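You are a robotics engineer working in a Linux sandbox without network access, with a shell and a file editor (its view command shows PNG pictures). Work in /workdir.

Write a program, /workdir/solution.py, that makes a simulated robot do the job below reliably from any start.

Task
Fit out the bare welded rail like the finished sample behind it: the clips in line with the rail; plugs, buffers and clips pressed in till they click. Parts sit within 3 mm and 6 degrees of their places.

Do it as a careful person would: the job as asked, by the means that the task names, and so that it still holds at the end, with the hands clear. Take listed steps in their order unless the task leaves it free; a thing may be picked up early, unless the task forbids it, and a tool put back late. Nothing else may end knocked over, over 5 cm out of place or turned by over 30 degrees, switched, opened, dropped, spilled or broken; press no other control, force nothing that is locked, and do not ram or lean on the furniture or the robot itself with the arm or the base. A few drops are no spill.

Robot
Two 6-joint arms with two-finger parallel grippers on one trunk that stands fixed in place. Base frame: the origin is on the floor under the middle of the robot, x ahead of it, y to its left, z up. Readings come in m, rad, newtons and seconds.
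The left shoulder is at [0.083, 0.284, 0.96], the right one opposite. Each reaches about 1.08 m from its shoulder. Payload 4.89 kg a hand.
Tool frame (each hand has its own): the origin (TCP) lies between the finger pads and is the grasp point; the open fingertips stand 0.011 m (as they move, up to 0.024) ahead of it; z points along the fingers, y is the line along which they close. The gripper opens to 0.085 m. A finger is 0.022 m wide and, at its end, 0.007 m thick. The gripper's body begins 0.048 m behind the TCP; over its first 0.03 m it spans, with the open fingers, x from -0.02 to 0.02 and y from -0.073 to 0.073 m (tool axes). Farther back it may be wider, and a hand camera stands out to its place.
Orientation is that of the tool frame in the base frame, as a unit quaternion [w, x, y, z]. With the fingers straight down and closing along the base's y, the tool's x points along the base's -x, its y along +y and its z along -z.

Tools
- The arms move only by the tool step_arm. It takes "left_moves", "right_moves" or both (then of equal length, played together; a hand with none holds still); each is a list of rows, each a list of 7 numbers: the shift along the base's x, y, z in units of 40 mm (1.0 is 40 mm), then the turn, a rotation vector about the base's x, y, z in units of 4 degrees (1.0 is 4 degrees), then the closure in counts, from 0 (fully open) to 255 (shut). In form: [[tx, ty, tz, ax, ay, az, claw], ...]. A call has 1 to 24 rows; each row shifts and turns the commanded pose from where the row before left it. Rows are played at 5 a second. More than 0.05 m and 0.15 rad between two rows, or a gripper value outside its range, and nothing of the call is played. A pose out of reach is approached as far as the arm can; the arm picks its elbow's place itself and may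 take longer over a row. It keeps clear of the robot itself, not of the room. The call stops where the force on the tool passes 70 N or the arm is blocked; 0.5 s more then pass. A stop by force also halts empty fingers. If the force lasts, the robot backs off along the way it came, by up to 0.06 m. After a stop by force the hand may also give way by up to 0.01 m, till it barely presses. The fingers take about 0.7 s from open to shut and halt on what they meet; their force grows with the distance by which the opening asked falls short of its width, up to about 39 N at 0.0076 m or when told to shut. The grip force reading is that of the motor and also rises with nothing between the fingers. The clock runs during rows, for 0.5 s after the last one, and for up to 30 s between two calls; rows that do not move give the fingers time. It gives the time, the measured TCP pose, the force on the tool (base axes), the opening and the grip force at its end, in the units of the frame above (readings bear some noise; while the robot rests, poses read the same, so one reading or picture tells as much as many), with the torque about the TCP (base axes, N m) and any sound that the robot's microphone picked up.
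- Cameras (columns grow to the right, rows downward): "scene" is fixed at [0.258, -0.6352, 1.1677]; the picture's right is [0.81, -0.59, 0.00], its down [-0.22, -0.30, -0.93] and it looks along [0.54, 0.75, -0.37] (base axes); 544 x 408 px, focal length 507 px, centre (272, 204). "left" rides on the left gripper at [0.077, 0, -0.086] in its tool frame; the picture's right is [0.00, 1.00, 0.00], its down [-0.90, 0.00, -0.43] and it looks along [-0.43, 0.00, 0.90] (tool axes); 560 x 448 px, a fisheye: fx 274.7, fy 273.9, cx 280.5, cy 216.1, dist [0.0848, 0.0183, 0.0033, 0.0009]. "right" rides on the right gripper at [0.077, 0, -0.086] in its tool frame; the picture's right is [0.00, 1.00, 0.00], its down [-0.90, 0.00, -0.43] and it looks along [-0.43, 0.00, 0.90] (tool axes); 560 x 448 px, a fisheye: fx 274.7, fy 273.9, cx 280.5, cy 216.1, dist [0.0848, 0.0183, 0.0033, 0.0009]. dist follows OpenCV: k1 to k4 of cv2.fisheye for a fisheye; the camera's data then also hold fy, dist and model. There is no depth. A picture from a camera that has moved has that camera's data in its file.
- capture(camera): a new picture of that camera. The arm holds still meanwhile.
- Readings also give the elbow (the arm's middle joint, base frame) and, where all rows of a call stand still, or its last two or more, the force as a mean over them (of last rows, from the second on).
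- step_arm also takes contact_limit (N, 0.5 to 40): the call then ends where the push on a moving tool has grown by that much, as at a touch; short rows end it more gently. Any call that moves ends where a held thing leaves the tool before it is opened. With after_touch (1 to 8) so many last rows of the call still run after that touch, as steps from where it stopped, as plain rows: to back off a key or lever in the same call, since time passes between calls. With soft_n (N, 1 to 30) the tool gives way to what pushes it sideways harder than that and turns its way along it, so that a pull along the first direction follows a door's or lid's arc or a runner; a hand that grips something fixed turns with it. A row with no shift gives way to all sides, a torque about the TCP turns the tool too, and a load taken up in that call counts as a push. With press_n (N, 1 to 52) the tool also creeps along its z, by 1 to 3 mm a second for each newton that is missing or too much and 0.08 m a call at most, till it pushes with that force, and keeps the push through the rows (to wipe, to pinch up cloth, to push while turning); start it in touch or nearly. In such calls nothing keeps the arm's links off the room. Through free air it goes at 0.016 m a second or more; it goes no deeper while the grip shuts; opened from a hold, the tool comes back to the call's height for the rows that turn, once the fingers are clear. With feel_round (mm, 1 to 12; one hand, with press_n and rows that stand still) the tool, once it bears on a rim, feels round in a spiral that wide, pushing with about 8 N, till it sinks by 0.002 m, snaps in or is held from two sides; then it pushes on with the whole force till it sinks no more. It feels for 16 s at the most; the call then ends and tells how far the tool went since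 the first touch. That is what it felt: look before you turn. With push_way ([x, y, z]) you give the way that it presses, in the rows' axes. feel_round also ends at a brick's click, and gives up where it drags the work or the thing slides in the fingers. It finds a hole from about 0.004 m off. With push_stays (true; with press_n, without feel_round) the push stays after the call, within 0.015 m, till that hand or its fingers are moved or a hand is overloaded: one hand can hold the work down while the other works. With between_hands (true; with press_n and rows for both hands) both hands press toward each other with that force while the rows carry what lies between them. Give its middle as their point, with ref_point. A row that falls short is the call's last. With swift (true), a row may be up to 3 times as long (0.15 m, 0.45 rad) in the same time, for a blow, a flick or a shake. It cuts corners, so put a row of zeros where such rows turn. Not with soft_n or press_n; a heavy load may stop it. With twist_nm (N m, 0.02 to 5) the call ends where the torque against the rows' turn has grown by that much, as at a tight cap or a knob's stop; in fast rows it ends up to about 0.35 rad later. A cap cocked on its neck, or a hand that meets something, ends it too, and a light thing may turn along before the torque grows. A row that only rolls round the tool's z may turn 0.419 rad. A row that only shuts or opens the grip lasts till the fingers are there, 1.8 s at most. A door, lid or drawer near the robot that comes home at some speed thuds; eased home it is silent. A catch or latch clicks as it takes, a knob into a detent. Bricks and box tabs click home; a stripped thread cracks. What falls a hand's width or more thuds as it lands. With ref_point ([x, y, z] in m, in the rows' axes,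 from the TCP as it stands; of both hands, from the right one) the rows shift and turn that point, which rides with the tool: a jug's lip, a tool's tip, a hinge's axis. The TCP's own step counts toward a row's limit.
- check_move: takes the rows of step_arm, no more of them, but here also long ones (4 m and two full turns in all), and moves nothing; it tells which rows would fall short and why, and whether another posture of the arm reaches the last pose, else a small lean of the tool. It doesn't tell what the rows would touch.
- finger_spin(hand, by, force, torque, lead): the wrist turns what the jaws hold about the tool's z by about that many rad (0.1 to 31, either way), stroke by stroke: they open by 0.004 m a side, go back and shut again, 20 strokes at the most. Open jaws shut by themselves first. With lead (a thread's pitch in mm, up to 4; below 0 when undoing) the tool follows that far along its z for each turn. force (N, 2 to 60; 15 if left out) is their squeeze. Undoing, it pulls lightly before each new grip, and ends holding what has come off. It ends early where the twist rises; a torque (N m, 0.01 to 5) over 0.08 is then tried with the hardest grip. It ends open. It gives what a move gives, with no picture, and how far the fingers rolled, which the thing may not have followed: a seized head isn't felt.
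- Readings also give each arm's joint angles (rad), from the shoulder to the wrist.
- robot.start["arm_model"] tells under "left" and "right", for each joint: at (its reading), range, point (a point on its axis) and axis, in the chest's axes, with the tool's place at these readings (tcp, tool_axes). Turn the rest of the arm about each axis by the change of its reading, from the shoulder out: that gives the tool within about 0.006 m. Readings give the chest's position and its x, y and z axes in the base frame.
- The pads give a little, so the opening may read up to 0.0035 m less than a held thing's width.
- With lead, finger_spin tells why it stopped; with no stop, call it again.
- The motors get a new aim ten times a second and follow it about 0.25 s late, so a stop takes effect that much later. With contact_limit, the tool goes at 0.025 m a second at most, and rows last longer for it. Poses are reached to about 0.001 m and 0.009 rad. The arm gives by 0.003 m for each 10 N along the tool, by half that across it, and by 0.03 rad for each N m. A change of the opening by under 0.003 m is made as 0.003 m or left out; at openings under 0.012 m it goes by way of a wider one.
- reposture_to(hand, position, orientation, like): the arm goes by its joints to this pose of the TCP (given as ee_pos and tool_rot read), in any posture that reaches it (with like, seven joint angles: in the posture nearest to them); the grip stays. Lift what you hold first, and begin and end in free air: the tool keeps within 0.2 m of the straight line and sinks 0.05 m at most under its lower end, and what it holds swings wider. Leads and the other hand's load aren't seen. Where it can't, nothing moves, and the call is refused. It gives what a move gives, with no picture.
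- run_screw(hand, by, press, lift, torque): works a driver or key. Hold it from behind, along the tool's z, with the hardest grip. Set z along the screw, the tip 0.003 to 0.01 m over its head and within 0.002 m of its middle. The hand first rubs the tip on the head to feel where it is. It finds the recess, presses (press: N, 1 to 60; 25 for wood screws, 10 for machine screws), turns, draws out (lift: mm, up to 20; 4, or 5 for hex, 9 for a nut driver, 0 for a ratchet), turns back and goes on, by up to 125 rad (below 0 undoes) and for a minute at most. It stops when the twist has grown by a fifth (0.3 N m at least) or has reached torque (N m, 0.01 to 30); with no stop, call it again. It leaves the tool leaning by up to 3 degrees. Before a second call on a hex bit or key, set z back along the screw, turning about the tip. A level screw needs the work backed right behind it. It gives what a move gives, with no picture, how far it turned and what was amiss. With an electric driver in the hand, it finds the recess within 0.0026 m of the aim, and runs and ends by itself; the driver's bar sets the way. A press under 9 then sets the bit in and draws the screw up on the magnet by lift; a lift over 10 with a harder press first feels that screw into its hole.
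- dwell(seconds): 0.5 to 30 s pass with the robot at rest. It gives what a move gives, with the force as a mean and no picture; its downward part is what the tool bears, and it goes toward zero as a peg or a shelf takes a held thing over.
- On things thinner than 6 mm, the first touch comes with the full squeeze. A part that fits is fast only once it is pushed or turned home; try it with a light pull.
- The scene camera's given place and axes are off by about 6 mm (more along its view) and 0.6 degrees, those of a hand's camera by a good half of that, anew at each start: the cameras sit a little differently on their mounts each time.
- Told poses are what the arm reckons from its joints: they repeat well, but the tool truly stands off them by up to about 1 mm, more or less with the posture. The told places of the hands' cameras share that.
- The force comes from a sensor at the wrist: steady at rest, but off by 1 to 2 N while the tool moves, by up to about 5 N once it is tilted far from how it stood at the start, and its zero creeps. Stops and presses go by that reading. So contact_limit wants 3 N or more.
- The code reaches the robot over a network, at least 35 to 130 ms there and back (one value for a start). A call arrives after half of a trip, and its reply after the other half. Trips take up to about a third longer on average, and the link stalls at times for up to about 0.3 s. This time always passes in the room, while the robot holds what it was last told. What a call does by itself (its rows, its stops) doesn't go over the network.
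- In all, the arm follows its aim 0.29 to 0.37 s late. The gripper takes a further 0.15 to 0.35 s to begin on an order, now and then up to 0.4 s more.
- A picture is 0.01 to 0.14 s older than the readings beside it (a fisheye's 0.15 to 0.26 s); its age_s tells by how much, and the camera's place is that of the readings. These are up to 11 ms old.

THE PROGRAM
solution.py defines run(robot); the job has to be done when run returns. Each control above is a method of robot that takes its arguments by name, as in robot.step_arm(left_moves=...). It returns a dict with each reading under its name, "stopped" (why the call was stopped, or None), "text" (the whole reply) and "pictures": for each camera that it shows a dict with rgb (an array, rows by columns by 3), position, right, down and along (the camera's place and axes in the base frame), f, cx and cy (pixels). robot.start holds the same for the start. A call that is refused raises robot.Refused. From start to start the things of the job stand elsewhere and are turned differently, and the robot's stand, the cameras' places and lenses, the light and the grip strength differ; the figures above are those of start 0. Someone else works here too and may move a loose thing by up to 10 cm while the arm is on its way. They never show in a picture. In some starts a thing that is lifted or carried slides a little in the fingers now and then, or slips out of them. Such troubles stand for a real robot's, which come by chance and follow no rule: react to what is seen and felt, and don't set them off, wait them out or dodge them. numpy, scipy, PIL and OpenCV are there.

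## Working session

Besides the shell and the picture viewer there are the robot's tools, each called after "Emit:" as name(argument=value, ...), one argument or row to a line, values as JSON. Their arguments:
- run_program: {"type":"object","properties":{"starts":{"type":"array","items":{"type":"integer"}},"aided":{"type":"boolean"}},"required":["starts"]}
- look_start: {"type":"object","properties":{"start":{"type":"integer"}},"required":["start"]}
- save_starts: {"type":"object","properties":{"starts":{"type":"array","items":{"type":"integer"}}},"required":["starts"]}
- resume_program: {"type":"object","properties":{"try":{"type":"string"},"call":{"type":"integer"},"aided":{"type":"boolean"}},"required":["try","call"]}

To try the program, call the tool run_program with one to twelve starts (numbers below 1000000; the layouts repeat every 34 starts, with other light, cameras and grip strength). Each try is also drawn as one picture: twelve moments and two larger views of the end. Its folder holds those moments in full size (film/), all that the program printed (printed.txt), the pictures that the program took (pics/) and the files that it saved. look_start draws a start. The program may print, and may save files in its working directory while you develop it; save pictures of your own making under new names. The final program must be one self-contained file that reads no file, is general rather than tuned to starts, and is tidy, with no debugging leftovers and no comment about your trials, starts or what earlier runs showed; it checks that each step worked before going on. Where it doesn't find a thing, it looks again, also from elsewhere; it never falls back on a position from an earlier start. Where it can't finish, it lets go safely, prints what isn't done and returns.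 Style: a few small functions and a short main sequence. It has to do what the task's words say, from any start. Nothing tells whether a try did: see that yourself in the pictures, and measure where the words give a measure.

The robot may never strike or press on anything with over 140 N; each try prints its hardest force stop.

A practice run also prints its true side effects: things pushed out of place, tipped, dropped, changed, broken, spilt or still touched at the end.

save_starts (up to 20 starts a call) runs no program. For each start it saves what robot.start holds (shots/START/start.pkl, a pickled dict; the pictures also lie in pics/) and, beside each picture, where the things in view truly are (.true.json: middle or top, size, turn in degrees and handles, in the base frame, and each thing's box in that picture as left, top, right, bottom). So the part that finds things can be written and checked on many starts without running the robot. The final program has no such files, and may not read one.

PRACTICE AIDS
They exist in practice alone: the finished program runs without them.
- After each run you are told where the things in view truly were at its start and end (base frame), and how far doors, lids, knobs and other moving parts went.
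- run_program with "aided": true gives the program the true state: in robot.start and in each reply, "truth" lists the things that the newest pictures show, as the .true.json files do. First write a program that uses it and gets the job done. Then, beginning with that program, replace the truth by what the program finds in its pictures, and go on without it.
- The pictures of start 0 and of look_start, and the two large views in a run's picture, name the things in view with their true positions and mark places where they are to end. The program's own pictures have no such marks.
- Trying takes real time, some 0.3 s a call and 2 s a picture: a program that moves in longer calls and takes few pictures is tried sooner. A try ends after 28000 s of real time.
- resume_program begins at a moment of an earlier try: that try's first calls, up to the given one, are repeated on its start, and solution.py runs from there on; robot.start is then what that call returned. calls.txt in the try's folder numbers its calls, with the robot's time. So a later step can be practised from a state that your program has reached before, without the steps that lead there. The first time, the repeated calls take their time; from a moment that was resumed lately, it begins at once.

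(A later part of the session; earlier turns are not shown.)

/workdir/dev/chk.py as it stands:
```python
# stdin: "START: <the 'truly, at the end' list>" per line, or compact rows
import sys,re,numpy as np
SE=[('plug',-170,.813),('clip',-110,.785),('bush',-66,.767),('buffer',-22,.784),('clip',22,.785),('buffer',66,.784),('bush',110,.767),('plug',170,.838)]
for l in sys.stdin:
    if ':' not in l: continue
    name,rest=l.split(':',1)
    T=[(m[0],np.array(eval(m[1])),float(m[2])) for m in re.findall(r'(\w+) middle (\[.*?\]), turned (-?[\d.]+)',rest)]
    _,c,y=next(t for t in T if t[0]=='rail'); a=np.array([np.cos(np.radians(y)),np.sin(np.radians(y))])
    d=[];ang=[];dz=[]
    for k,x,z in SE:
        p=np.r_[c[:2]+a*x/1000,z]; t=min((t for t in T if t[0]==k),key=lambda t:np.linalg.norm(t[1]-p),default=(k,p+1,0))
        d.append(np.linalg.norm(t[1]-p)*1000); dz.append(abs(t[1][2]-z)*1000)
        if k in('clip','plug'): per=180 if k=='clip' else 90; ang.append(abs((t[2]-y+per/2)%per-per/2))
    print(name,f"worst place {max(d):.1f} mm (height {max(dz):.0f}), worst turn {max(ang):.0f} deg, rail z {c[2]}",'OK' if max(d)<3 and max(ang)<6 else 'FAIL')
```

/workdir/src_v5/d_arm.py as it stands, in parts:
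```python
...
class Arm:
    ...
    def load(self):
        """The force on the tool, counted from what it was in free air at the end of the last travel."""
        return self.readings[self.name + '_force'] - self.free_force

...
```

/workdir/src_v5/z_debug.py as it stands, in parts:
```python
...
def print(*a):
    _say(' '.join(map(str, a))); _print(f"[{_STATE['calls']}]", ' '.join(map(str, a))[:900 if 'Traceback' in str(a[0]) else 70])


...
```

Emit:
run_program(
  starts=[150,151,152,153,154,155,156,157,158,159,160,167],
  aided=false,
)

```text
start 150: the program ran to its end; ended at 704 s after 377 calls; force stops 0; side effects: none; picture: runs/021_start150/film.png
truly, at the start (base frame, m): welded rail middle [0.939, -0.022, 0.79], turned -95.0 degrees; collar bush middle [0.857, -0.007, 0.763], turned 129.0 degrees; collar bush middle [0.824, -0.293, 0.763], turned -135.0 degrees; tube plug middle [0.839, -0.182, 0.751], turned -134.0 degrees; rubber buffer middle [0.786, 0.283, 0.751], turned 11.0 degrees; cable clip middle [0.755, 0.1, 0.763], turned -91.0 degrees; tube plug middle [0.77, -0.416, 0.751], turned 65.0 degrees; rubber buffer middle [0.788, 0.033, 0.754], turned 18.0 degrees; cable clip middle [0.859, -0.112, 0.749], turned 59.0 degrees; clip block middle [0.755, 0.125, 0.749], turned -91.0 degrees; bush block middle [0.75, -0.15, 0.761], turned -90.0 degrees
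truly, at the end (base frame, m): welded rail middle [0.939, -0.025, 0.79], turned -95.0 degrees; collar bush middle [0.944, 0.041, 0.767], turned 77.0 degrees; collar bush middle [0.93, -0.135, 0.767], turned 173.0 degrees; tube plug middle [0.924, -0.194, 0.838], turned 175.0 degrees; rubber buffer middle [0.933, -0.09, 0.784], turned -154.0 degrees; cable clip middle [0.937, -0.047, 0.785], turned -94.0 degrees; tube plug middle [0.953, 0.145, 0.813], turned 86.0 degrees; rubber buffer middle [0.941, -0.003, 0.784], turned 122.0 degrees; cable clip middle [0.948, 0.085, 0.785], turned 84.0 degrees
Trouble: the right arm did not arrive: stopped in row 12 (right hand): the held thing left the tool; the commanded pose is now the measured one
Trouble: the left arm did not arrive: None
The rail is fitted out like the sample.

start 151: the program ran to its end; ended at 560 s after 290 calls; force stops 0; side effects: none; picture: runs/021_start151/film.png
truly, at the start (base frame, m): welded rail middle [0.83, 0.073, 0.79], turned -88.0 degrees; collar bush middle [0.717, -0.142, 0.763], turned -115.0 degrees; collar bush middle [0.934, 0.119, 0.763], turned -159.0 degrees; tube plug middle [0.638, -0.223, 0.751], turned -41.0 degrees; rubber buffer middle [0.751, 0.05, 0.751], turned 64.0 degrees; cable clip middle [0.701, 0.226, 0.763], turned -109.0 degrees; tube plug middle [0.766, -0.244, 0.751], turned 172.0 degrees; rubber buffer middle [0.85, 0.324, 0.751], turned -118.0 degrees; cable clip middle [0.705, 0.036, 0.749], turned -177.0 degrees; clip block middle [0.709, 0.249, 0.749], turned -109.0 degrees; bush block middle [0.7, -0.05, 0.761], turned -90.0 degrees
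truly, at the end (base frame, m): welded rail middle [0.828, 0.074, 0.79], turned -87.0 degrees; collar bush middle [0.824, 0.14, 0.767], turned -147.0 degrees; collar bush middle [0.833, -0.036, 0.767], turned -179.0 degrees; tube plug middle [0.82, 0.244, 0.813], turned 3.0 degrees; rubber buffer middle [0.827, 0.096, 0.784], turned 91.0 degrees; cable clip middle [0.829, 0.052, 0.785], turned -88.0 degrees; tube plug middle [0.836, -0.096, 0.838], turned -177.0 degrees; rubber buffer middle [0.831, 0.008, 0.784], turned -126.0 degrees; cable clip middle [0.823, 0.184, 0.785], turned 93.0 degrees; clip block middle [0.709, 0.249, 0.749], turned -109.0 degrees
Trouble: the left arm did not arrive: stopped in row 6 (left hand): the held thing left the tool; the commanded pose is now the measured one
The rail is fitted out like the sample.

start 152: the program ran to its end; ended at 482 s after 248 calls; force stops 0; side effects: none; picture: runs/021_start152/film.png
truly, at the start (base frame, m): welded rail middle [0.881, 0.057, 0.79], turned 77.0 degrees; collar bush middle [0.689, -0.286, 0.763], turned 17.0 degrees; collar bush middle [0.631, -0.231, 0.763], turned 177.0 degrees; tube plug middle [0.76, -0.347, 0.751], turned 20.0 degrees; rubber buffer middle [0.755, 0.342, 0.751], turned 23.0 degrees; cable clip middle [0.654, 0.116, 0.763], turned -76.0 degrees; tube plug middle [0.786, -0.233, 0.751], turned -50.0 degrees; rubber buffer middle [0.803, 0.359, 0.751], turned 165.0 degrees; cable clip middle [0.666, 0.068, 0.763], turned -76.0 degrees; clip block middle [0.648, 0.141, 0.749], turned -76.0 degrees; bush block middle [0.7, -0.1, 0.761], turned -90.0 degrees
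truly, at the end (base frame, m): welded rail middle [0.879, 0.055, 0.79], turned 77.0 degrees; collar bush middle [0.864, -0.009, 0.767], turned 62.0 degrees; collar bush middle [0.904, 0.162, 0.767], turned -112.0 degrees; tube plug middle [0.84, -0.11, 0.813], turned -13.0 degrees; rubber buffer middle [0.874, 0.034, 0.784], turned 127.0 degrees; cable clip middle [0.884, 0.077, 0.785], turned -102.0 degrees; tube plug middle [0.917, 0.221, 0.838], turned -14.0 degrees; rubber buffer middle [0.894, 0.119, 0.784], turned 154.0 degrees; cable clip middle [0.854, -0.052, 0.785], turned -102.0 degrees
Trouble: missed the buffer
The rail is fitted out like the sample.

start 153: the program ran to its end; ended at 602 s after 303 calls; force stops 0; side effects: none; picture: runs/021_start153/film.png
truly, at the start (base frame, m): welded rail middle [1.051, 0.066, 0.79], turned -113.0 degrees; collar bush middle [0.807, 0.126, 0.763], turned 162.0 degrees; collar bush middle [0.878, -0.314, 0.763], turned -173.0 degrees; tube plug middle [0.851, -0.017, 0.751], turned -161.0 degrees; rubber buffer middle [0.788, 0.242, 0.751], turned 114.0 degrees; cable clip middle [0.889, 0.172, 0.763], turned -79.0 degrees; tube plug middle [0.908, -0.235, 0.751], turned 91.0 degrees; rubber buffer middle [0.889, 0.049, 0.751], turned -76.0 degrees; cable clip middle [0.899, 0.123, 0.763], turned -79.0 degrees; bush block middle [0.85, -0.15, 0.761], turned -90.0 degrees; clip block middle [0.884, 0.196, 0.749], turned -79.0 degrees
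truly, at the end (base frame, m): welded rail middle [1.051, 0.066, 0.79], turned -112.0 degrees; collar bush middle [1.076, 0.127, 0.767], turned 147.0 degrees; collar bush middle [1.01, -0.036, 0.767], turned -172.0 degrees; tube plug middle [0.987, -0.091, 0.838], turned 158.0 degrees; rubber buffer middle [1.026, 0.005, 0.784], turned 155.0 degrees; cable clip middle [1.092, 0.168, 0.785], turned -113.0 degrees; tube plug middle [1.115, 0.224, 0.813], turned 68.0 degrees; rubber buffer middle [1.059, 0.086, 0.784], turned 128.0 degrees; cable clip middle [1.043, 0.046, 0.785], turned -112.0 degrees
Trouble: missed the plug
The rail is fitted out like the sample.

start 154: the program ran to its end; ended at 551 s after 301 calls; force stops 0; side effects: none; picture: runs/021_start154/film.png
truly, at the start (base frame, m): welded rail middle [0.896, 0.161, 0.79], turned 104.0 degrees; collar bush middle [0.781, 0.078, 0.763], turned -146.0 degrees; collar bush middle [0.904, -0.214, 0.763], turned 117.0 degrees; tube plug middle [0.738, -0.193, 0.751], turned 55.0 degrees; rubber buffer middle [0.679, 0.108, 0.751], turned -45.0 degrees; cable clip middle [0.707, 0.267, 0.763], turned -80.0 degrees; tube plug middle [0.744, -0.128, 0.751], turned 0.0 degrees; rubber buffer middle [0.729, 0.133, 0.751], turned -128.0 degrees; cable clip middle [0.716, 0.218, 0.763], turned -80.0 degrees; clip block middle [0.702, 0.291, 0.749], turned -80.0 degrees; bush block middle [0.7, 0.0, 0.761], turned -90.0 degrees
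truly, at the end (base frame, m): welded rail middle [0.895, 0.163, 0.79], turned 104.0 degrees; collar bush middle [0.869, 0.27, 0.767], turned 154.0 degrees; collar bush middle [0.911, 0.1, 0.767], turned 178.0 degrees; tube plug middle [0.936, -0.002, 0.813], turned 104.0 degrees; rubber buffer middle [0.879, 0.228, 0.784], turned -154.0 degrees; cable clip middle [0.89, 0.185, 0.785], turned -77.0 degrees; tube plug middle [0.854, 0.328, 0.838], turned 14.0 degrees; rubber buffer middle [0.9, 0.142, 0.784], turned -120.0 degrees; cable clip middle [0.921, 0.057, 0.785], turned -76.0 degrees; clip block middle [0.702, 0.291, 0.749], turned -80.0 degrees
The rail is fitted out like the sample.

start 155: the program ran to its end; ended at 501 s after 267 calls; force stops 0; side effects: none; picture: runs/021_start155/film.png
truly, at the start (base frame, m): welded rail middle [0.931, 0.096, 0.79], turned -95.0 degrees; collar bush middle [0.684, 0.031, 0.763], turned 114.0 degrees; collar bush middle [0.676, -0.098, 0.763], turned 72.0 degrees; tube plug middle [0.772, -0.237, 0.751], turned 98.0 degrees; rubber buffer middle [0.844, 0.035, 0.751], turned -27.0 degrees; cable clip middle [0.764, 0.219, 0.763], turned -74.0 degrees; tube plug middle [0.855, -0.165, 0.751], turned -159.0 degrees; rubber buffer middle [0.781, 0.052, 0.751], turned -4.0 degrees; cable clip middle [0.778, 0.171, 0.763], turned -74.0 degrees; clip block middle [0.757, 0.243, 0.749], turned -74.0 degrees; bush block middle [0.75, -0.05, 0.761], turned -90.0 degrees
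truly, at the end (base frame, m): welded rail middle [0.928, 0.096, 0.79], turned -95.0 degrees; collar bush middle [0.934, 0.162, 0.767], turned 76.0 degrees; collar bush middle [0.918, -0.014, 0.767], turned 72.0 degrees; tube plug middle [0.913, -0.073, 0.838], turned 85.0 degrees; rubber buffer middle [0.922, 0.03, 0.784], turned 145.0 degrees; cable clip middle [0.938, 0.205, 0.785], turned -96.0 degrees; tube plug middle [0.943, 0.265, 0.813], turned 174.0 degrees; rubber buffer middle [0.93, 0.118, 0.784], turned 95.0 degrees; cable clip middle [0.926, 0.074, 0.785], turned -95.0 degrees
The rail is fitted out like the sample.

start 156: the program ran to its end; ended at 443 s after 244 calls; force stops 0; side effects: none; picture: runs/021_start156/film.png
truly, at the start (base frame, m): welded rail middle [0.856, -0.047, 0.79], turned 90.0 degrees; collar bush middle [0.695, 0.08, 0.763], turned 33.0 degrees; collar bush middle [0.639, -0.238, 0.763], turned 99.0 degrees; tube plug middle [0.628, -0.369, 0.751], turned -90.0 degrees; rubber buffer middle [0.631, 0.214, 0.751], turned 32.0 degrees; cable clip middle [0.734, 0.195, 0.763], turned -106.0 degrees; tube plug middle [0.691, -0.051, 0.751], turned 157.0 degrees; rubber buffer middle [0.767, -0.024, 0.751], turned 159.0 degrees; cable clip middle [0.663, 0.025, 0.749], turned 29.0 degrees; clip block middle [0.741, 0.219, 0.749], turned -106.0 degrees; bush block middle [0.7, -0.15, 0.761], turned -90.0 degrees
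truly, at the end (base frame, m): welded rail middle [0.853, -0.048, 0.79], turned 89.0 degrees; collar bush middle [0.855, 0.062, 0.767], turned 31.0 degrees; collar bush middle [0.853, -0.114, 0.767], turned 143.0 degrees; tube plug middle [0.851, -0.218, 0.813], turned -91.0 degrees; rubber buffer middle [0.854, 0.018, 0.784], turned -175.0 degrees; cable clip middle [0.854, -0.026, 0.785], turned -89.0 degrees; tube plug middle [0.856, 0.122, 0.838], turned 179.0 degrees; rubber buffer middle [0.853, -0.07, 0.784], turned -121.0 degrees; cable clip middle [0.852, -0.158, 0.785], turned 89.0 degrees
The rail is fitted out like the sample.

start 157: the program ran to its end; ended at 454 s after 259 calls; force stops 0; side effects: none; picture: runs/021_start157/film.png
truly, at the start (base frame, m): welded rail middle [0.89, 0.096, 0.79], turned 75.0 degrees; collar bush middle [0.793, -0.28, 0.763], turned 169.0 degrees; collar bush middle [0.671, -0.219, 0.763], turned -23.0 degrees; tube plug middle [0.629, -0.101, 0.751], turned -169.0 degrees; rubber buffer middle [0.698, 0.293, 0.751], turned -89.0 degrees; cable clip middle [0.741, 0.048, 0.763], turned -100.0 degrees; tube plug middle [0.953, -0.183, 0.751], turned 173.0 degrees; rubber buffer middle [0.625, 0.243, 0.751], turned -178.0 degrees; cable clip middle [0.732, -0.001, 0.763], turned -100.0 degrees; bush block middle [0.7, -0.1, 0.761], turned -90.0 degrees; clip block middle [0.745, 0.072, 0.749], turned -100.0 degrees
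truly, at the end (base frame, m): welded rail middle [0.89, 0.097, 0.79], turned 75.0 degrees; collar bush middle [0.874, 0.034, 0.767], turned -144.0 degrees; collar bush middle [0.918, 0.203, 0.767], turned 36.0 degrees; tube plug middle [0.846, -0.067, 0.813], turned 165.0 degrees; rubber buffer middle [0.884, 0.076, 0.784], turned -156.0 degrees; cable clip middle [0.896, 0.119, 0.785], turned -105.0 degrees; tube plug middle [0.933, 0.262, 0.838], turned 165.0 degrees; rubber buffer middle [0.907, 0.161, 0.784], turned 134.0 degrees; cable clip middle [0.862, -0.009, 0.785], turned -105.0 degrees
The rail is fitted out like the sample.

start 158: the program ran to its end; ended at 431 s after 232 calls; force stops 0; side effects: none; picture: runs/021_start158/film.png
truly, at the start (base frame, m): welded rail middle [0.855, 0.061, 0.79], turned 96.0 degrees; collar bush middle [1.024, 0.006, 0.763], turned -62.0 degrees; collar bush middle [0.676, -0.064, 0.763], turned 31.0 degrees; tube plug middle [0.713, -0.179, 0.751], turned 161.0 degrees; rubber buffer middle [0.749, 0.415, 0.751], turned 67.0 degrees; cable clip middle [0.75, 0.225, 0.763], turned -90.0 degrees; tube plug middle [0.755, -0.336, 0.751], turned 177.0 degrees; rubber buffer middle [0.914, 0.361, 0.751], turned 175.0 degrees; cable clip middle [0.75, 0.175, 0.763], turned -90.0 degrees; clip block middle [0.75, 0.25, 0.749], turned -90.0 degrees; bush block middle [0.75, -0.05, 0.761], turned -90.0 degrees
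truly, at the end (base frame, m): welded rail middle [0.853, 0.059, 0.79], turned 96.0 degrees; collar bush middle [0.859, -0.006, 0.767], turned -13.0 degrees; collar bush middle [0.842, 0.168, 0.767], turned -8.0 degrees; tube plug middle [0.836, 0.229, 0.838], turned -174.0 degrees; rubber buffer middle [0.846, 0.125, 0.784], turned 170.0 degrees; cable clip middle [0.851, 0.081, 0.785], turned -85.0 degrees; tube plug middle [0.87, -0.11, 0.813], turned -174.0 degrees; rubber buffer middle [0.855, 0.038, 0.784], turned -130.0 degrees; cable clip middle [0.864, -0.05, 0.785], turned -85.0 degrees
The rail is fitted out like the sample.

start 159: the program ran to its end; ended at 427 s after 242 calls; force stops 0; side effects: none; picture: runs/021_start159/film.png
truly, at the start (base frame, m): welded rail middle [0.899, 0.038, 0.79], turned -79.0 degrees; collar bush middle [0.654, 0.073, 0.763], turned -105.0 degrees; collar bush middle [0.76, -0.111, 0.763], turned 91.0 degrees; tube plug middle [0.625, -0.024, 0.751], turned -2.0 degrees; rubber buffer middle [0.727, 0.066, 0.751], turned 54.0 degrees; cable clip middle [0.737, 0.263, 0.763], turned -66.0 degrees; tube plug middle [0.725, -0.211, 0.751], turned -132.0 degrees; rubber buffer middle [0.665, 0.155, 0.751], turned 14.0 degrees; cable clip middle [0.777, 0.098, 0.749], turned -77.0 degrees; clip block middle [0.727, 0.286, 0.749], turned -66.0 degrees; bush block middle [0.7, -0.05, 0.761], turned -90.0 degrees
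truly, at the end (base frame, m): welded rail middle [0.898, 0.038, 0.79], turned -79.0 degrees; collar bush middle [0.886, 0.103, 0.767], turned -131.0 degrees; collar bush middle [0.919, -0.07, 0.767], turned 88.0 degrees; tube plug middle [0.865, 0.205, 0.813], turned 11.0 degrees; rubber buffer middle [0.893, 0.06, 0.784], turned 175.0 degrees; cable clip middle [0.902, 0.017, 0.785], turned -79.0 degrees; tube plug middle [0.93, -0.129, 0.838], turned -79.0 degrees; rubber buffer middle [0.91, -0.026, 0.784], turned -171.0 degrees; cable clip middle [0.877, 0.146, 0.785], turned 101.0 degrees; clip block middle [0.727, 0.286, 0.749], turned -66.0 degrees
The rail is fitted out like the sample.

start 160: the program ran to its end; ended at 531 s after 274 calls; force stops 0; side effects: none; picture: runs/021_start160/film.png
truly, at the start (base frame, m): welded rail middle [0.862, -0.033, 0.79], turned -84.0 degrees; collar bush middle [0.638, -0.014, 0.763], turned 43.0 degrees; collar bush middle [0.62, -0.148, 0.763], turned 95.0 degrees; tube plug middle [0.741, 0.013, 0.751], turned -101.0 degrees; rubber buffer middle [0.8, 0.248, 0.751], turned 151.0 degrees; cable clip middle [0.7, 0.125, 0.763], turned -90.0 degrees; tube plug middle [0.743, -0.299, 0.751], turned -15.0 degrees; rubber buffer middle [0.78, 0.179, 0.751], turned -82.0 degrees; cable clip middle [0.758, -0.101, 0.749], turned 173.0 degrees; clip block middle [0.7, 0.15, 0.749], turned -90.0 degrees; bush block middle [0.7, -0.15, 0.761], turned -90.0 degrees
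truly, at the end (base frame, m): welded rail middle [0.858, -0.032, 0.79], turned -84.0 degrees; collar bush middle [0.851, 0.033, 0.767], turned 24.0 degrees; collar bush middle [0.87, -0.142, 0.767], turned 27.0 degrees; tube plug middle [0.839, 0.137, 0.813], turned -84.0 degrees; rubber buffer middle [0.855, -0.01, 0.784], turned 127.0 degrees; cable clip middle [0.86, -0.054, 0.785], turned -84.0 degrees; tube plug middle [0.876, -0.201, 0.838], turned 6.0 degrees; rubber buffer middle [0.865, -0.098, 0.784], turned 175.0 degrees; cable clip middle [0.846, 0.077, 0.785], turned 96.0 degrees
Trouble: missed the buffer
The rail is fitted out like the sample.

start 167: the program ran to its end; ended at 934 s after 431 calls; force stops 0; side effects: none; picture: runs/021_start167/film.png
truly, at the start (base frame, m): welded rail middle [0.824, 0.006, 0.79], turned 177.0 degrees; collar bush middle [0.658, -0.212, 0.763], turned 143.0 degrees; collar bush middle [0.881, -0.175, 0.763], turned 138.0 degrees; tube plug middle [0.865, -0.088, 0.751], turned -171.0 degrees; rubber buffer middle [0.607, 0.257, 0.751], turned -50.0 degrees; cable clip middle [0.827, 0.168, 0.749], turned -21.0 degrees; tube plug middle [0.693, -0.311, 0.751], turned -5.0 degrees; rubber buffer middle [0.901, 0.139, 0.751], turned 21.0 degrees; cable clip middle [0.811, 0.102, 0.749], turned 115.0 degrees; clip block middle [0.7, 0.2, 0.749], turned -90.0 degrees; bush block middle [0.7, -0.1, 0.761], turned -90.0 degrees
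truly, at the end (base frame, m): welded rail middle [0.822, 0.005, 0.79], turned 177.0 degrees; collar bush middle [0.713, 0.01, 0.767], turned 115.0 degrees; collar bush middle [0.889, 0.001, 0.767], turned 133.0 degrees; tube plug middle [0.992, -0.004, 0.813], turned 87.0 degrees; rubber buffer middle [0.757, 0.008, 0.784], turned 118.0 degrees; cable clip middle [0.801, 0.006, 0.785], turned -3.0 degrees; tube plug middle [0.653, 0.014, 0.838], turned -3.0 degrees; rubber buffer middle [0.844, 0.004, 0.784], turned 96.0 degrees; cable clip middle [0.932, -0.001, 0.785], turned 176.0 degrees
Trouble: the right arm did not arrive: stopped in row 8 (right hand): the held thing left the tool; the commanded pose is now the measured one
Trouble: the right arm did not arrive: stopped in row 7 (right hand): the held thing left the tool; the commanded pose is now the measured one
Trouble: the buffer has not gone home
The rail is fitted out like the sample.
```

```bash
cd /workdir; ls runs/021_start150; cat > /tmp/r21.txt <<'EOF'
150: welded rail middle [0.939, -0.025, 0.79], turned -95.0 degrees; collar bush middle [0.944, 0.041, 0.767], turned 77.0 degrees; collar bush middle [0.93, -0.135, 0.767], turned 173.0 degrees; tube plug middle [0.924, -0.194, 0.838], turned 175.0 degrees; rubber buffer middle [0.933, -0.09, 0.784], turned -154.0 degrees; cable clip middle [0.937, -0.047, 0.785], turned -94.0 degrees; tube plug middle [0.953, 0.145, 0.813], turned 86.0 degrees; rubber buffer middle [0.941, -0.003, 0.784], turned 122.0 degrees; cable clip middle [0.948, 0.085, 0.785], turned 84.0 degrees
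151: welded rail middle [0.828, 0.074, 0.79], turned -87.0 degrees; collar bush middle [0.824, 0.14, 0.767], turned -147.0 degrees; collar bush middle [0.833, -0.036, 0.767], turned -179.0 degrees; tube plug middle [0.82, 0.244, 0.813], turned 3.0 degrees; rubber buffer middle [0.827, 0.096, 0.784], turned 91.0 degrees; cable clip middle [0.829, 0.052, 0.785], turned -88.0 degrees; tube plug middle [0.836, -0.096, 0.838], turned -177.0 degrees; rubber buffer middle [0.831, 0.008, 0.784], turned -126.0 degrees; cable clip middle [0.823, 0.184, 0.785], turned 93.0 degrees
152: welded rail middle [0.879, 0.055, 0.79], turned 77.0 degrees; collar bush middle [0.864, -0.009, 0.767], turned 62.0 degrees; collar bush middle [0.904, 0.162, 0.767], turned -112.0 degrees; tube plug middle [0.84, -0.11, 0.813], turned -13.0 degrees; rubber buffer middle [0.874, 0.034, 0.784], turned 127.0 degrees; cable clip middle [0.884, 0.077, 0.785], turned -102.0 degrees; tube plug middle [0.917, 0.221, 0.838], turned -14.0 degrees; rubber buffer middle [0.894, 0.119, 0.784], turned 154.0 degrees; cable clip middle [0.854, -0.052, 0.785], turned -102.0 degrees
153: welded rail middle [1.051, 0.066, 0.79], turned -112.0 degrees; collar bush middle [1.076, 0.127, 0.767], turned 147.0 degrees; collar bush middle [1.01, -0.036, 0.767], turned -172.0 degrees; tube plug middle [0.987, -0.091, 0.838], turned 158.0 degrees; rubber buffer middle [1.026, 0.005, 0.784], turned 155.0 degrees; cable clip middle [1.092, 0.168, 0.785], turned -113.0 degrees; tube plug middle [1.115, 0.224, 0.813], turned 68.0 degrees; rubber buffer middle [1.059, 0.086, 0.784], turned 128.0 degrees; cable clip middle [1.043, 0.046, 0.785], turned -112.0 degrees
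154: welded rail middle [0.895, 0.163, 0.79], turned 104.0 degrees; collar bush middle [0.869, 0.27, 0.767], turned 154.0 degrees; collar bush middle [0.911, 0.1, 0.767], turned 178.0 degrees; tube plug middle [0.936, -0.002, 0.813], turned 104.0 degrees; rubber buffer middle [0.879, 0.228, 0.784], turned -154.0 degrees; cable clip middle [0.89, 0.185, 0.785], turned -77.0 degrees; tube plug middle [0.854, 0.328, 0.838], turned 14.0 degrees; rubber buffer middle [0.9, 0.142, 0.784], turned -120.0 degrees; cable clip middle [0.921, 0.057, 0.785], turned -76.0 degrees
155: welded rail middle [0.928, 0.096, 0.79], turned -95.0 degrees; collar bush middle [0.934, 0.162, 0.767], turned 76.0 degrees; collar bush middle [0.918, -0.014, 0.767], turned 72.0 degrees; tube plug middle [0.913, -0.073, 0.838], turned 85.0 degrees; rubber buffer middle [0.922, 0.03, 0.784], turned 145.0 degrees; cable clip middle [0.938, 0.205, 0.785], turned -96.0 degrees; tube plug middle [0.943, 0.265, 0.813], turned 174.0 degrees; rubber buffer middle [0.93, 0.118, 0.784], turned 95.0 degrees; cable clip middle [0.926, 0.074, 0.785], turned -95.0 degrees
156: welded rail middle [0.853, -0.048, 0.79], turned 89.0 degrees; collar bush middle [0.855, 0.062, 0.767], turned 31.0 degrees; collar bush middle [0.853, -0.114, 0.767], turned 143.0 degrees; tube plug middle [0.851, -0.218, 0.813], turned -91.0 degrees; rubber buffer middle [0.854, 0.018, 0.784], turned -175.0 degrees; cable clip middle [0.854, -0.026, 0.785], turned -89.0 degrees; tube plug middle [0.856, 0.122, 0.838], turned 179.0 degrees; rubber buffer middle [0.853, -0.07, 0.784], turned -121.0 degrees; cable clip middle [0.852, -0.158, 0.785], turned 89.0 degrees
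157: welded rail middle [0.89, 0.097, 0.79], turned 75.0 degrees; collar bush middle [0.874, 0.034, 0.767], turned -144.0 degrees; collar bush middle [0.918, 0.203, 0.767], turned 36.0 degrees; tube plug middle [0.846, -0.067, 0.813], turned 165.0 degrees; rubber buffer middle [0.884, 0.076, 0.784], turned -156.0 degrees; cable clip middle [0.896, 0.119, 0.785], turned -105.0 degrees; tube plug middle [0.933, 0.262, 0.838], turned 165.0 degrees; rubber buffer middle [0.907, 0.161, 0.784], turned 134.0 degrees; cable clip middle [0.862, -0.009, 0.785], turned -105.0 degrees
158: welded rail middle [0.853, 0.059, 0.79], turned 96.0 degrees; collar bush middle [0.859, -0.006, 0.767], turned -13.0 degrees; collar bush middle [0.842, 0.168, 0.767], turned -8.0 degrees; tube plug middle [0.836, 0.229, 0.838], turned -174.0 degrees; rubber buffer middle [0.846, 0.125, 0.784], turned 170.0 degrees; cable clip middle [0.851, 0.081, 0.785], turned -85.0 degrees; tube plug middle [0.87, -0.11, 0.813], turned -174.0 degrees; rubber buffer middle [0.855, 0.038, 0.784], turned -130.0 degrees; cable clip middle [0.864, -0.05, 0.785], turned -85.0 degrees
159: welded rail middle [0.898, 0.038, 0.79], turned -79.0 degrees; collar bush middle [0.886, 0.103, 0.767], turned -131.0 degrees; collar bush middle [0.919, -0.07, 0.767], turned 88.0 degrees; tube plug middle [0.865, 0.205, 0.813], turned 11.0 degrees; rubber buffer middle [0.893, 0.06, 0.784], turned 175.0 degrees; cable clip middle [0.902, 0.017, 0.785], turned -79.0 degrees; tube plug middle [0.93, -0.129, 0.838], turned -79.0 degrees; rubber buffer middle [0.91, -0.026, 0.784], turned -171.0 degrees; cable clip middle [0.877, 0.146, 0.785], turned 101.0 degrees
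160: welded rail middle [0.858, -0.032, 0.79], turned -84.0 degrees; collar bush middle [0.851, 0.033, 0.767], turned 24.0 degrees; collar bush middle [0.87, -0.142, 0.767], turned 27.0 degrees; tube plug middle [0.839, 0.137, 0.813], turned -84.0 degrees; rubber buffer middle [0.855, -0.01, 0.784], turned 127.0 degrees; cable clip middle [0.86, -0.054, 0.785], turned -84.0 degrees; tube plug middle [0.876, -0.201, 0.838], turned 6.0 degrees; rubber buffer middle [0.865, -0.098, 0.784], turned 175.0 degrees; cable clip middle [0.846, 0.077, 0.785], turned 96.0 degrees
167: welded rail middle [0.822, 0.005, 0.79], turned 177.0 degrees; collar bush middle [0.713, 0.01, 0.767], turned 115.0 degrees; collar bush middle [0.889, 0.001, 0.767], turned 133.0 degrees; tube plug middle [0.992, -0.004, 0.813], turned 87.0 degrees; rubber buffer middle [0.757, 0.008, 0.784], turned 118.0 degrees; cable clip middle [0.801, 0.006, 0.785], turned -3.0 degrees; tube plug middle [0.653, 0.014, 0.838], turned -3.0 degrees; rubber buffer middle [0.844, 0.004, 0.784], turned 96.0 degrees; cable clip middle [0.932, -0.001, 0.785], turned 176.0 degrees
EOF
python3 dev/chk.py < /tmp/r21.txt; head -30 runs/021_start150/calls.txt | cut -c1-260; for d in runs/021_*; do echo $d $(grep -c -i -E "snap|click" $d/calls.txt); done
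```

```text
calls.txt
film
film.png
pics
printed.txt
solution.py
150 worst place 1.0 mm (height 0), worst turn 1 deg, rail z 0.79 OK
151 worst place 0.9 mm (height 0), worst turn 1 deg, rail z 0.79 OK
152 worst place 1.0 mm (height 0), worst turn 1 deg, rail z 0.79 OK
153 worst place 0.7 mm (height 0), worst turn 1 deg, rail z 0.79 OK
154 worst place 1.0 mm (height 0), worst turn 1 deg, rail z 0.79 OK
155 worst place 0.7 mm (height 0), worst turn 1 deg, rail z 0.79 OK
156 worst place 1.2 mm (height 0), worst turn 2 deg, rail z 0.79 OK
157 worst place 1.3 mm (height 0), worst turn 0 deg, rail z 0.79 OK
158 worst place 1.2 mm (height 0), worst turn 1 deg, rail z 0.79 OK
159 worst place 1.0 mm (height 0), worst turn 0 deg, rail z 0.79 OK
160 worst place 1.2 mm (height 0), worst turn 0 deg, rail z 0.79 OK
167 worst place 1.2 mm (height 0), worst turn 1 deg, rail z 0.79 OK
1 1.6 s step_arm
2 3.5 s step_arm
3 6.1 s step_arm
4 6.1 s capture
5 8.3 s step_arm
6 8.4 s capture
7 10.1 s step_arm
8 13.9 s step_arm
9 17.6 s step_arm
10 17.7 s capture
11 19.9 s step_arm
12 19.9 s capture
13 34.9 s step_arm
14 35.0 s capture
15 41.5 s step_arm
16 41.5 s capture
17 46.3 s step_arm
18 48.0 s step_arm
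19 49.2 s step_arm
20 50.3 s step_arm
21 51.4 s step_arm
22 52.9 s step_arm
23 54.5 s step_arm
24 57.9 s step_arm
25 58.0 s capture
26 59.6 s step_arm
27 61.6 s step_arm
28 62.7 s step_arm
29 63.8 s step_arm
30 64.9 s step_arm
runs/021_start150 0
runs/021_start151 0
runs/021_start152 0
runs/021_start153 0
runs/021_start154 0
runs/021_start155 0
runs/021_start156 0
runs/021_start157 0
runs/021_start158 0
runs/021_start159 0
runs/021_start160 0
runs/021_start167 0
```

View /workdir/runs/021_start167/film.png

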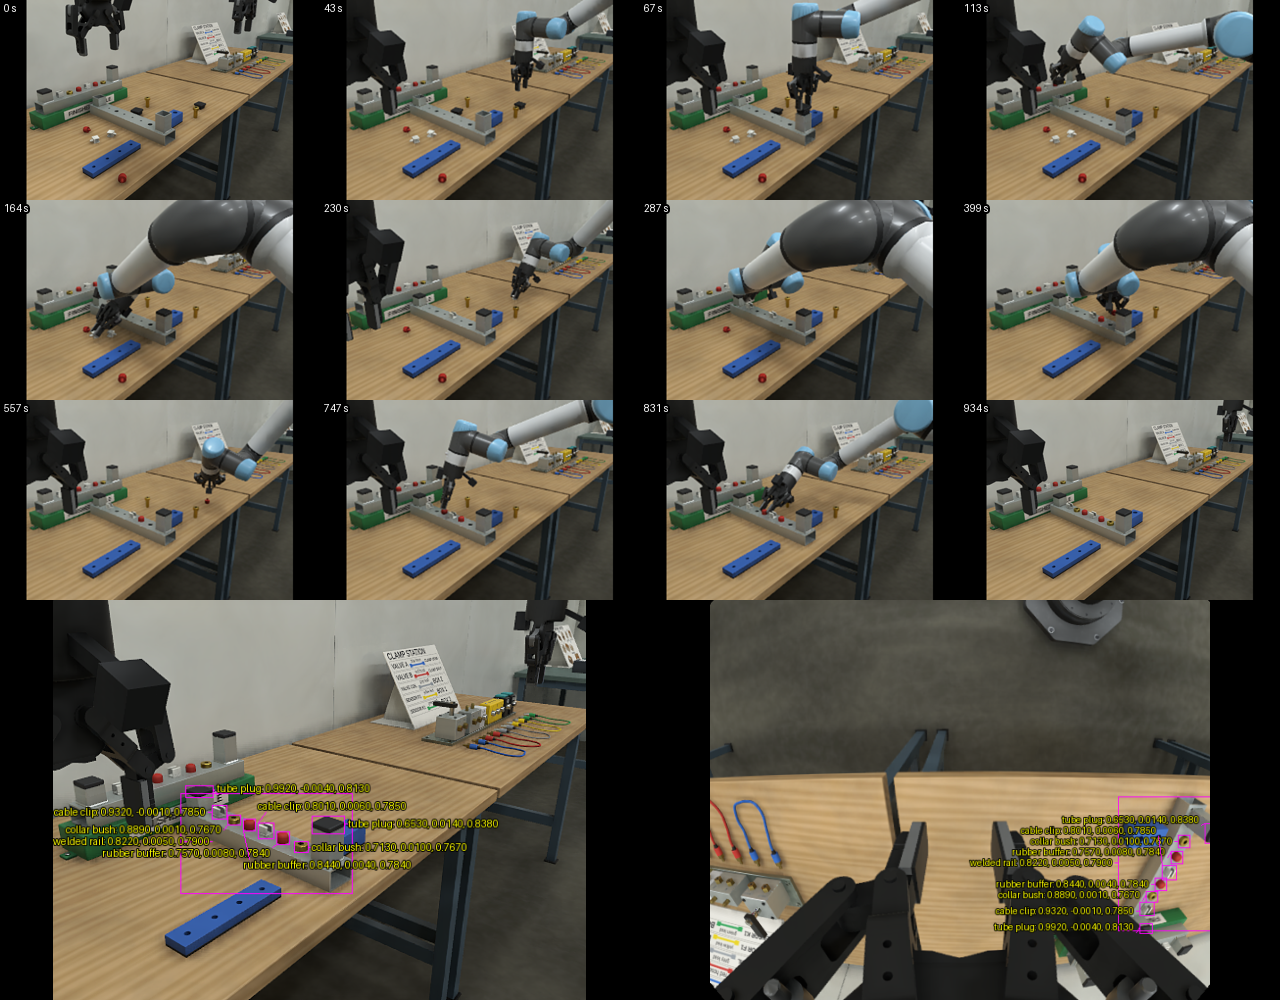

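```bash
cd /workdir; cat runs/021_start150/printed.txt; ls runs/021_start150/pics | head -80; ls runs/021_start150/film; awk '{print}' runs/021_start150/calls.txt | awk 'NR>1{d=$2-p; if(d>9) print $0, d} {p=$2}'
```

```text
Trouble: the right arm did not arrive: stopped in row 12 (right hand): the held thing left the tool; the commanded pose is now the measured one
Trouble: the left arm did not arrive: None
The rail is fitted out like the sample.
000_left.json
000_left.png
000_right.json
000_right.png
000_scene.json
000_scene.png
005_left.json
005_left.png
007_left.json
007_left.png
012_right.json
012_right.png
015_right.json
015_right.png
018_right.json
018_right.png
021_right.json
021_right.png
032_right.json
032_right.png
079_right.json
079_right.png
099_left.json
099_left.png
110_left.json
110_left.png
149_right.json
149_right.png
159_right.json
159_right.png
186_right.json
186_right.png
200_left.json
200_left.png
203_left.json
203_left.png
206_right.json
206_right.png
210_left.json
210_left.png
214_left.json
214_left.png
233_left.json
233_left.png
244_left.json
244_left.png
270_left.json
270_left.png
285_left.json
285_left.png
295_left.json
295_left.png
321_left.json
321_left.png
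325_right.json
325_right.png
328_left.json
328_left.png
344_right.json
344_right.png
351_right.json
351_right.png
378_left.json
378_left.png
388_left.json
388_left.png
402_right.json
402_right.png
412_right.json
412_right.png
423_right.json
423_right.png
00_0s.png
01_35s.png
02_71s.png
03_93s.png
04_119s.png
05_168s.png
06_211s.png
07_308s.png
08_388s.png
09_481s.png
10_661s.png
11_704s.png
13 34.9 s step_arm 15
171 293.2 s step_arm 9.2
174 308.4 s step_arm 10.2
177 324.6 s step_arm 11.2
376 702.6 s step_arm 10
```

View /workdir/runs/021_start150/film.png

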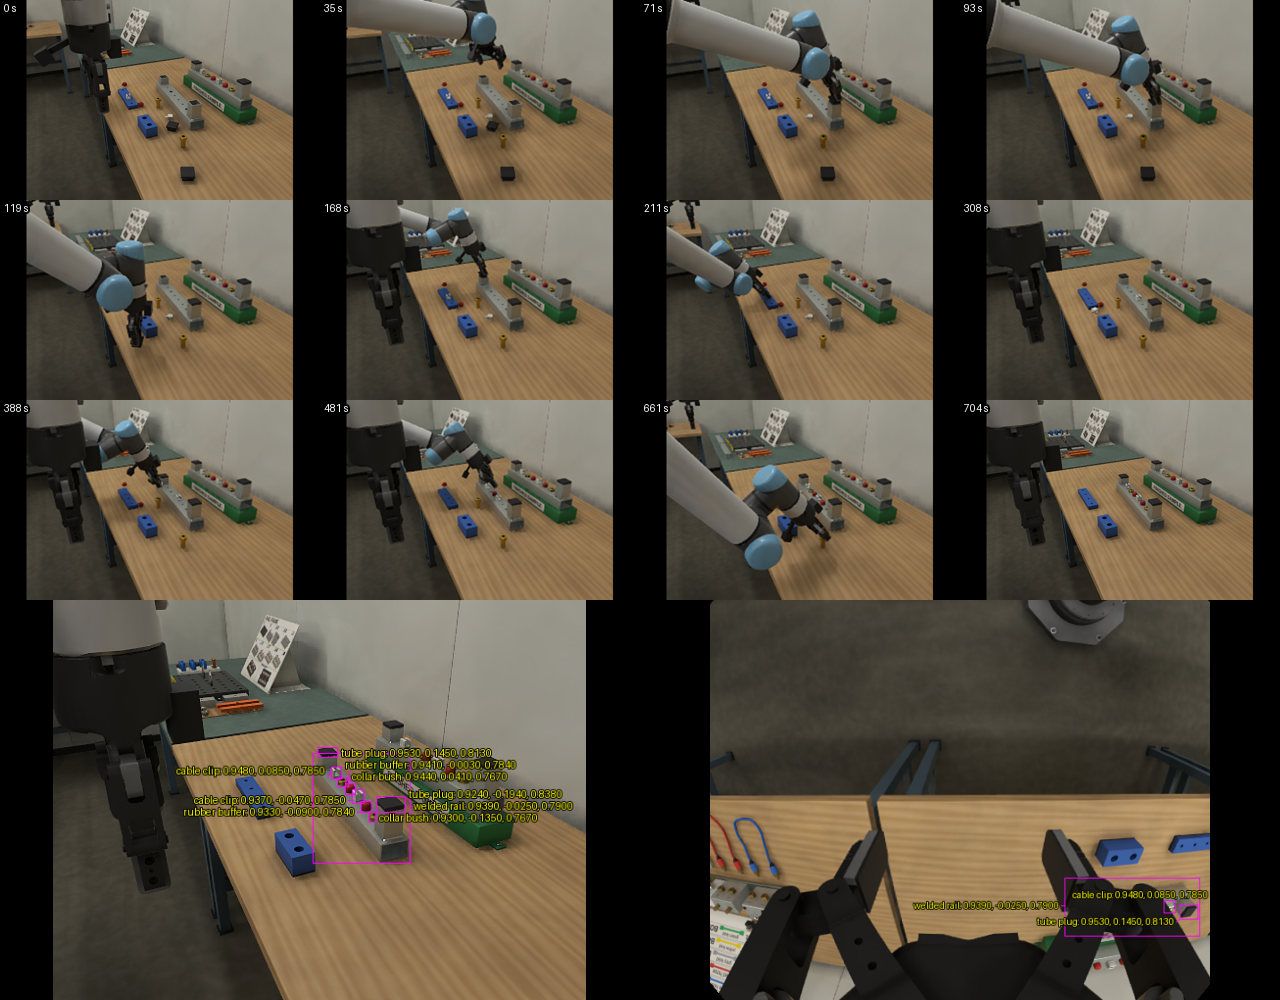

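```bash
cd /workdir; python3 - <<'EOF'
import json,glob,numpy as np,cv2
np.set_printoptions(precision=3,suppress=True)
fs=sorted(glob.glob('runs/021_start150/pics/*.json'))
for f in fs:
    j=json.load(open(f)); print(f[-16:], np.array(j.get('position')), np.array(j.get('along')), j.get('time'))
ims=[cv2.imread(f'runs/021_start150/pics/{n}.png') for n in ('295_left','321_left','325_right','328_left','344_right','351_right')]
cv2.imwrite('v/a.png',np.vstack([np.hstack(ims[:3]),np.hstack(ims[3:])]))
EOF
grep -n capture runs/021_start150/calls.txt | tr '\n' ';'
```

```text
cs/000_left.json [0.581 0.124 1.097] [ 0.429 -0.004 -0.903] None
s/000_right.json [ 0.481 -0.393  1.117] [ 0.429 -0.003 -0.903] None
s/000_scene.json [ 0.491 -0.844  1.255] [ 0.364  0.81  -0.46 ] None
cs/005_left.json [0.566 0.181 1.077] [ 0.909 -0.006 -0.418] None
cs/007_left.json [0.609 0.18  1.068] [ 0.609  0.007 -0.793] None
s/012_right.json [ 0.566 -0.181  1.078] [ 0.907  0.    -0.42 ] None
s/015_right.json [ 0.606 -0.179  1.067] [ 0.614 -0.005 -0.789] None
s/018_right.json [ 0.801 -0.104  0.999] [ 0.656  0.379 -0.652] None
s/021_right.json [ 0.763 -0.263  0.899] [ 0.524  0.551 -0.65 ] None
s/032_right.json [ 0.819 -0.184  0.982] [ 0.755 -0.058 -0.653] None
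s/079_right.json [ 0.701 -0.387  0.935] [ 0.388 -0.186 -0.903] None
cs/099_left.json [ 0.587 -0.185  0.898] [ 0.659 -0.378 -0.65 ] None
cs/110_left.json [0.846 0.156 0.956] [ 0.757 -0.061 -0.65 ] None
s/149_right.json [0.63  0.095 0.88 ] [ 0.887  0.005 -0.461] None
s/159_right.json [ 0.812 -0.034  0.897] [ 0.883 -0.086 -0.462] None
s/186_right.json [ 0.783 -0.068  0.907] [ 0.521 -0.311 -0.795] None
cs/200_left.json [0.691 0.006 1.01 ] [ 0.205  0.113 -0.972] None
cs/203_left.json [0.883 0.073 1.025] [ 0.093 -0.163 -0.982] None
s/206_right.json [0.731 0.025 0.938] [ 0.091 -0.217 -0.972] None
cs/210_left.json [0.701 0.099 0.885] [ 0.304 -0.696 -0.65 ] None
cs/214_left.json [ 0.659 -0.043  0.949] [ 0.416  0.189 -0.889] None
cs/233_left.json [ 0.621 -0.142  0.949] [ 0.237  0.396 -0.887] None
cs/244_left.json [0.82  0.098 0.892] [ 0.883 -0.082 -0.462] None
cs/270_left.json [0.722 0.049 0.922] [ 0.415 -0.109 -0.903] None
cs/285_left.json [0.793 0.305 0.953] [-0.092  0.167 -0.982] None
cs/295_left.json [0.855 0.101 0.855] [ 0.627 -0.754 -0.196] None
cs/321_left.json [0.799 0.305 1.01 ] [ 0.115  0.196 -0.974] None
s/325_right.json [ 0.881 -0.119  1.027] [ 0.093  0.151 -0.984] None
cs/328_left.json [0.717 0.262 0.922] [ 0.41   0.104 -0.906] None
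s/344_right.json [ 0.713 -0.097  0.953] [-0.106  0.172 -0.979] None
s/351_right.json [ 0.802 -0.112  0.856] [ 0.962  0.177 -0.209] None
cs/378_left.json [0.741 0.035 0.88 ] [ 0.881 -0.334 -0.336] None
cs/388_left.json [0.892 0.155 0.903] [ 0.403 -0.853 -0.332] None
s/402_right.json [ 0.704 -0.304  0.897] [ 0.885  0.078 -0.46 ] None
s/412_right.json [ 0.851 -0.043  0.922] [ 0.583 -0.67  -0.459] None
s/423_right.json [0.841 0.031 1.027] [ 0.163 -0.098 -0.982] None
4:4 6.1 s capture;6:6 8.4 s capture;10:10 17.7 s capture;12:12 19.9 s capture;14:14 35.0 s capture;16:16 41.5 s capture;25:25 58.0 s capture;63:63 105.0 s capture;79:79 135.5 s capture;88:88 151.6 s capture;122:122 201.6 s capture;131:131 219.5 s capture;155:155 249.8 s capture;168:168 276.8 s capture;170:170 284.0 s capture;173:173 298.2 s capture;176:176 313.4 s capture;179:179 325.7 s capture;196:196 369.1 s capture;206:206 390.2 s capture;231:231 423.4 s capture;245:245 447.9 s capture;254:254 465.4 s capture;279:279 501.9 s capture;282:282 512.9 s capture;285:285 525.1 s capture;300:300 558.3 s capture;306:306 571.5 s capture;332:332 614.5 s capture;341:341 628.2 s capture;355:355 654.6 s capture;364:364 671.0 s capture;375:375 692.6 s capture;
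```

View /workdir/v/a.png

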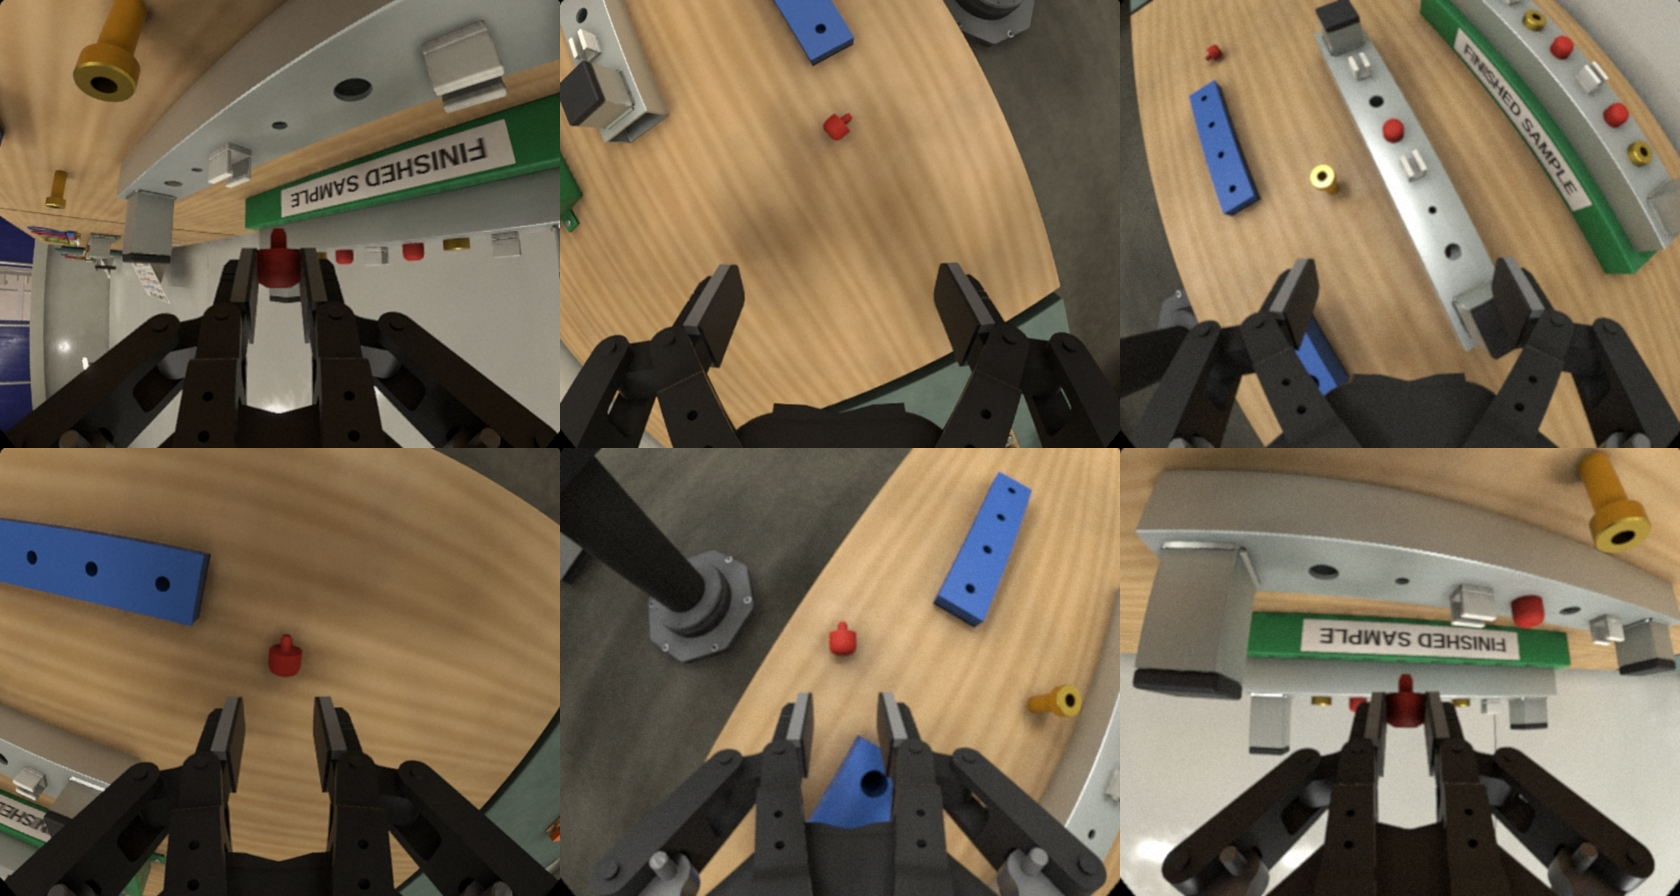

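```bash
cd /workdir; sed -n 266,283p runs/021_start150/calls.txt; cat > solution.py <<'EOF'
def run(robot):
    print(robot.start.get('text'))
EOF
```

```text
266 481.8 s step_arm
267 482.9 s step_arm
268 484.1 s step_arm
269 486.4 s step_arm
270 487.5 s step_arm
271 488.6 s step_arm
272 489.7 s step_arm
273 490.8 s step_arm
274 492.1 s step_arm
275 496.3 s step_arm
276 497.6 s step_arm
277 498.7 s step_arm
278 501.8 s step_arm
279 501.9 s capture
280 508.0 s step_arm
281 512.8 s step_arm
282 512.9 s capture
283 521.0 s step_arm
```

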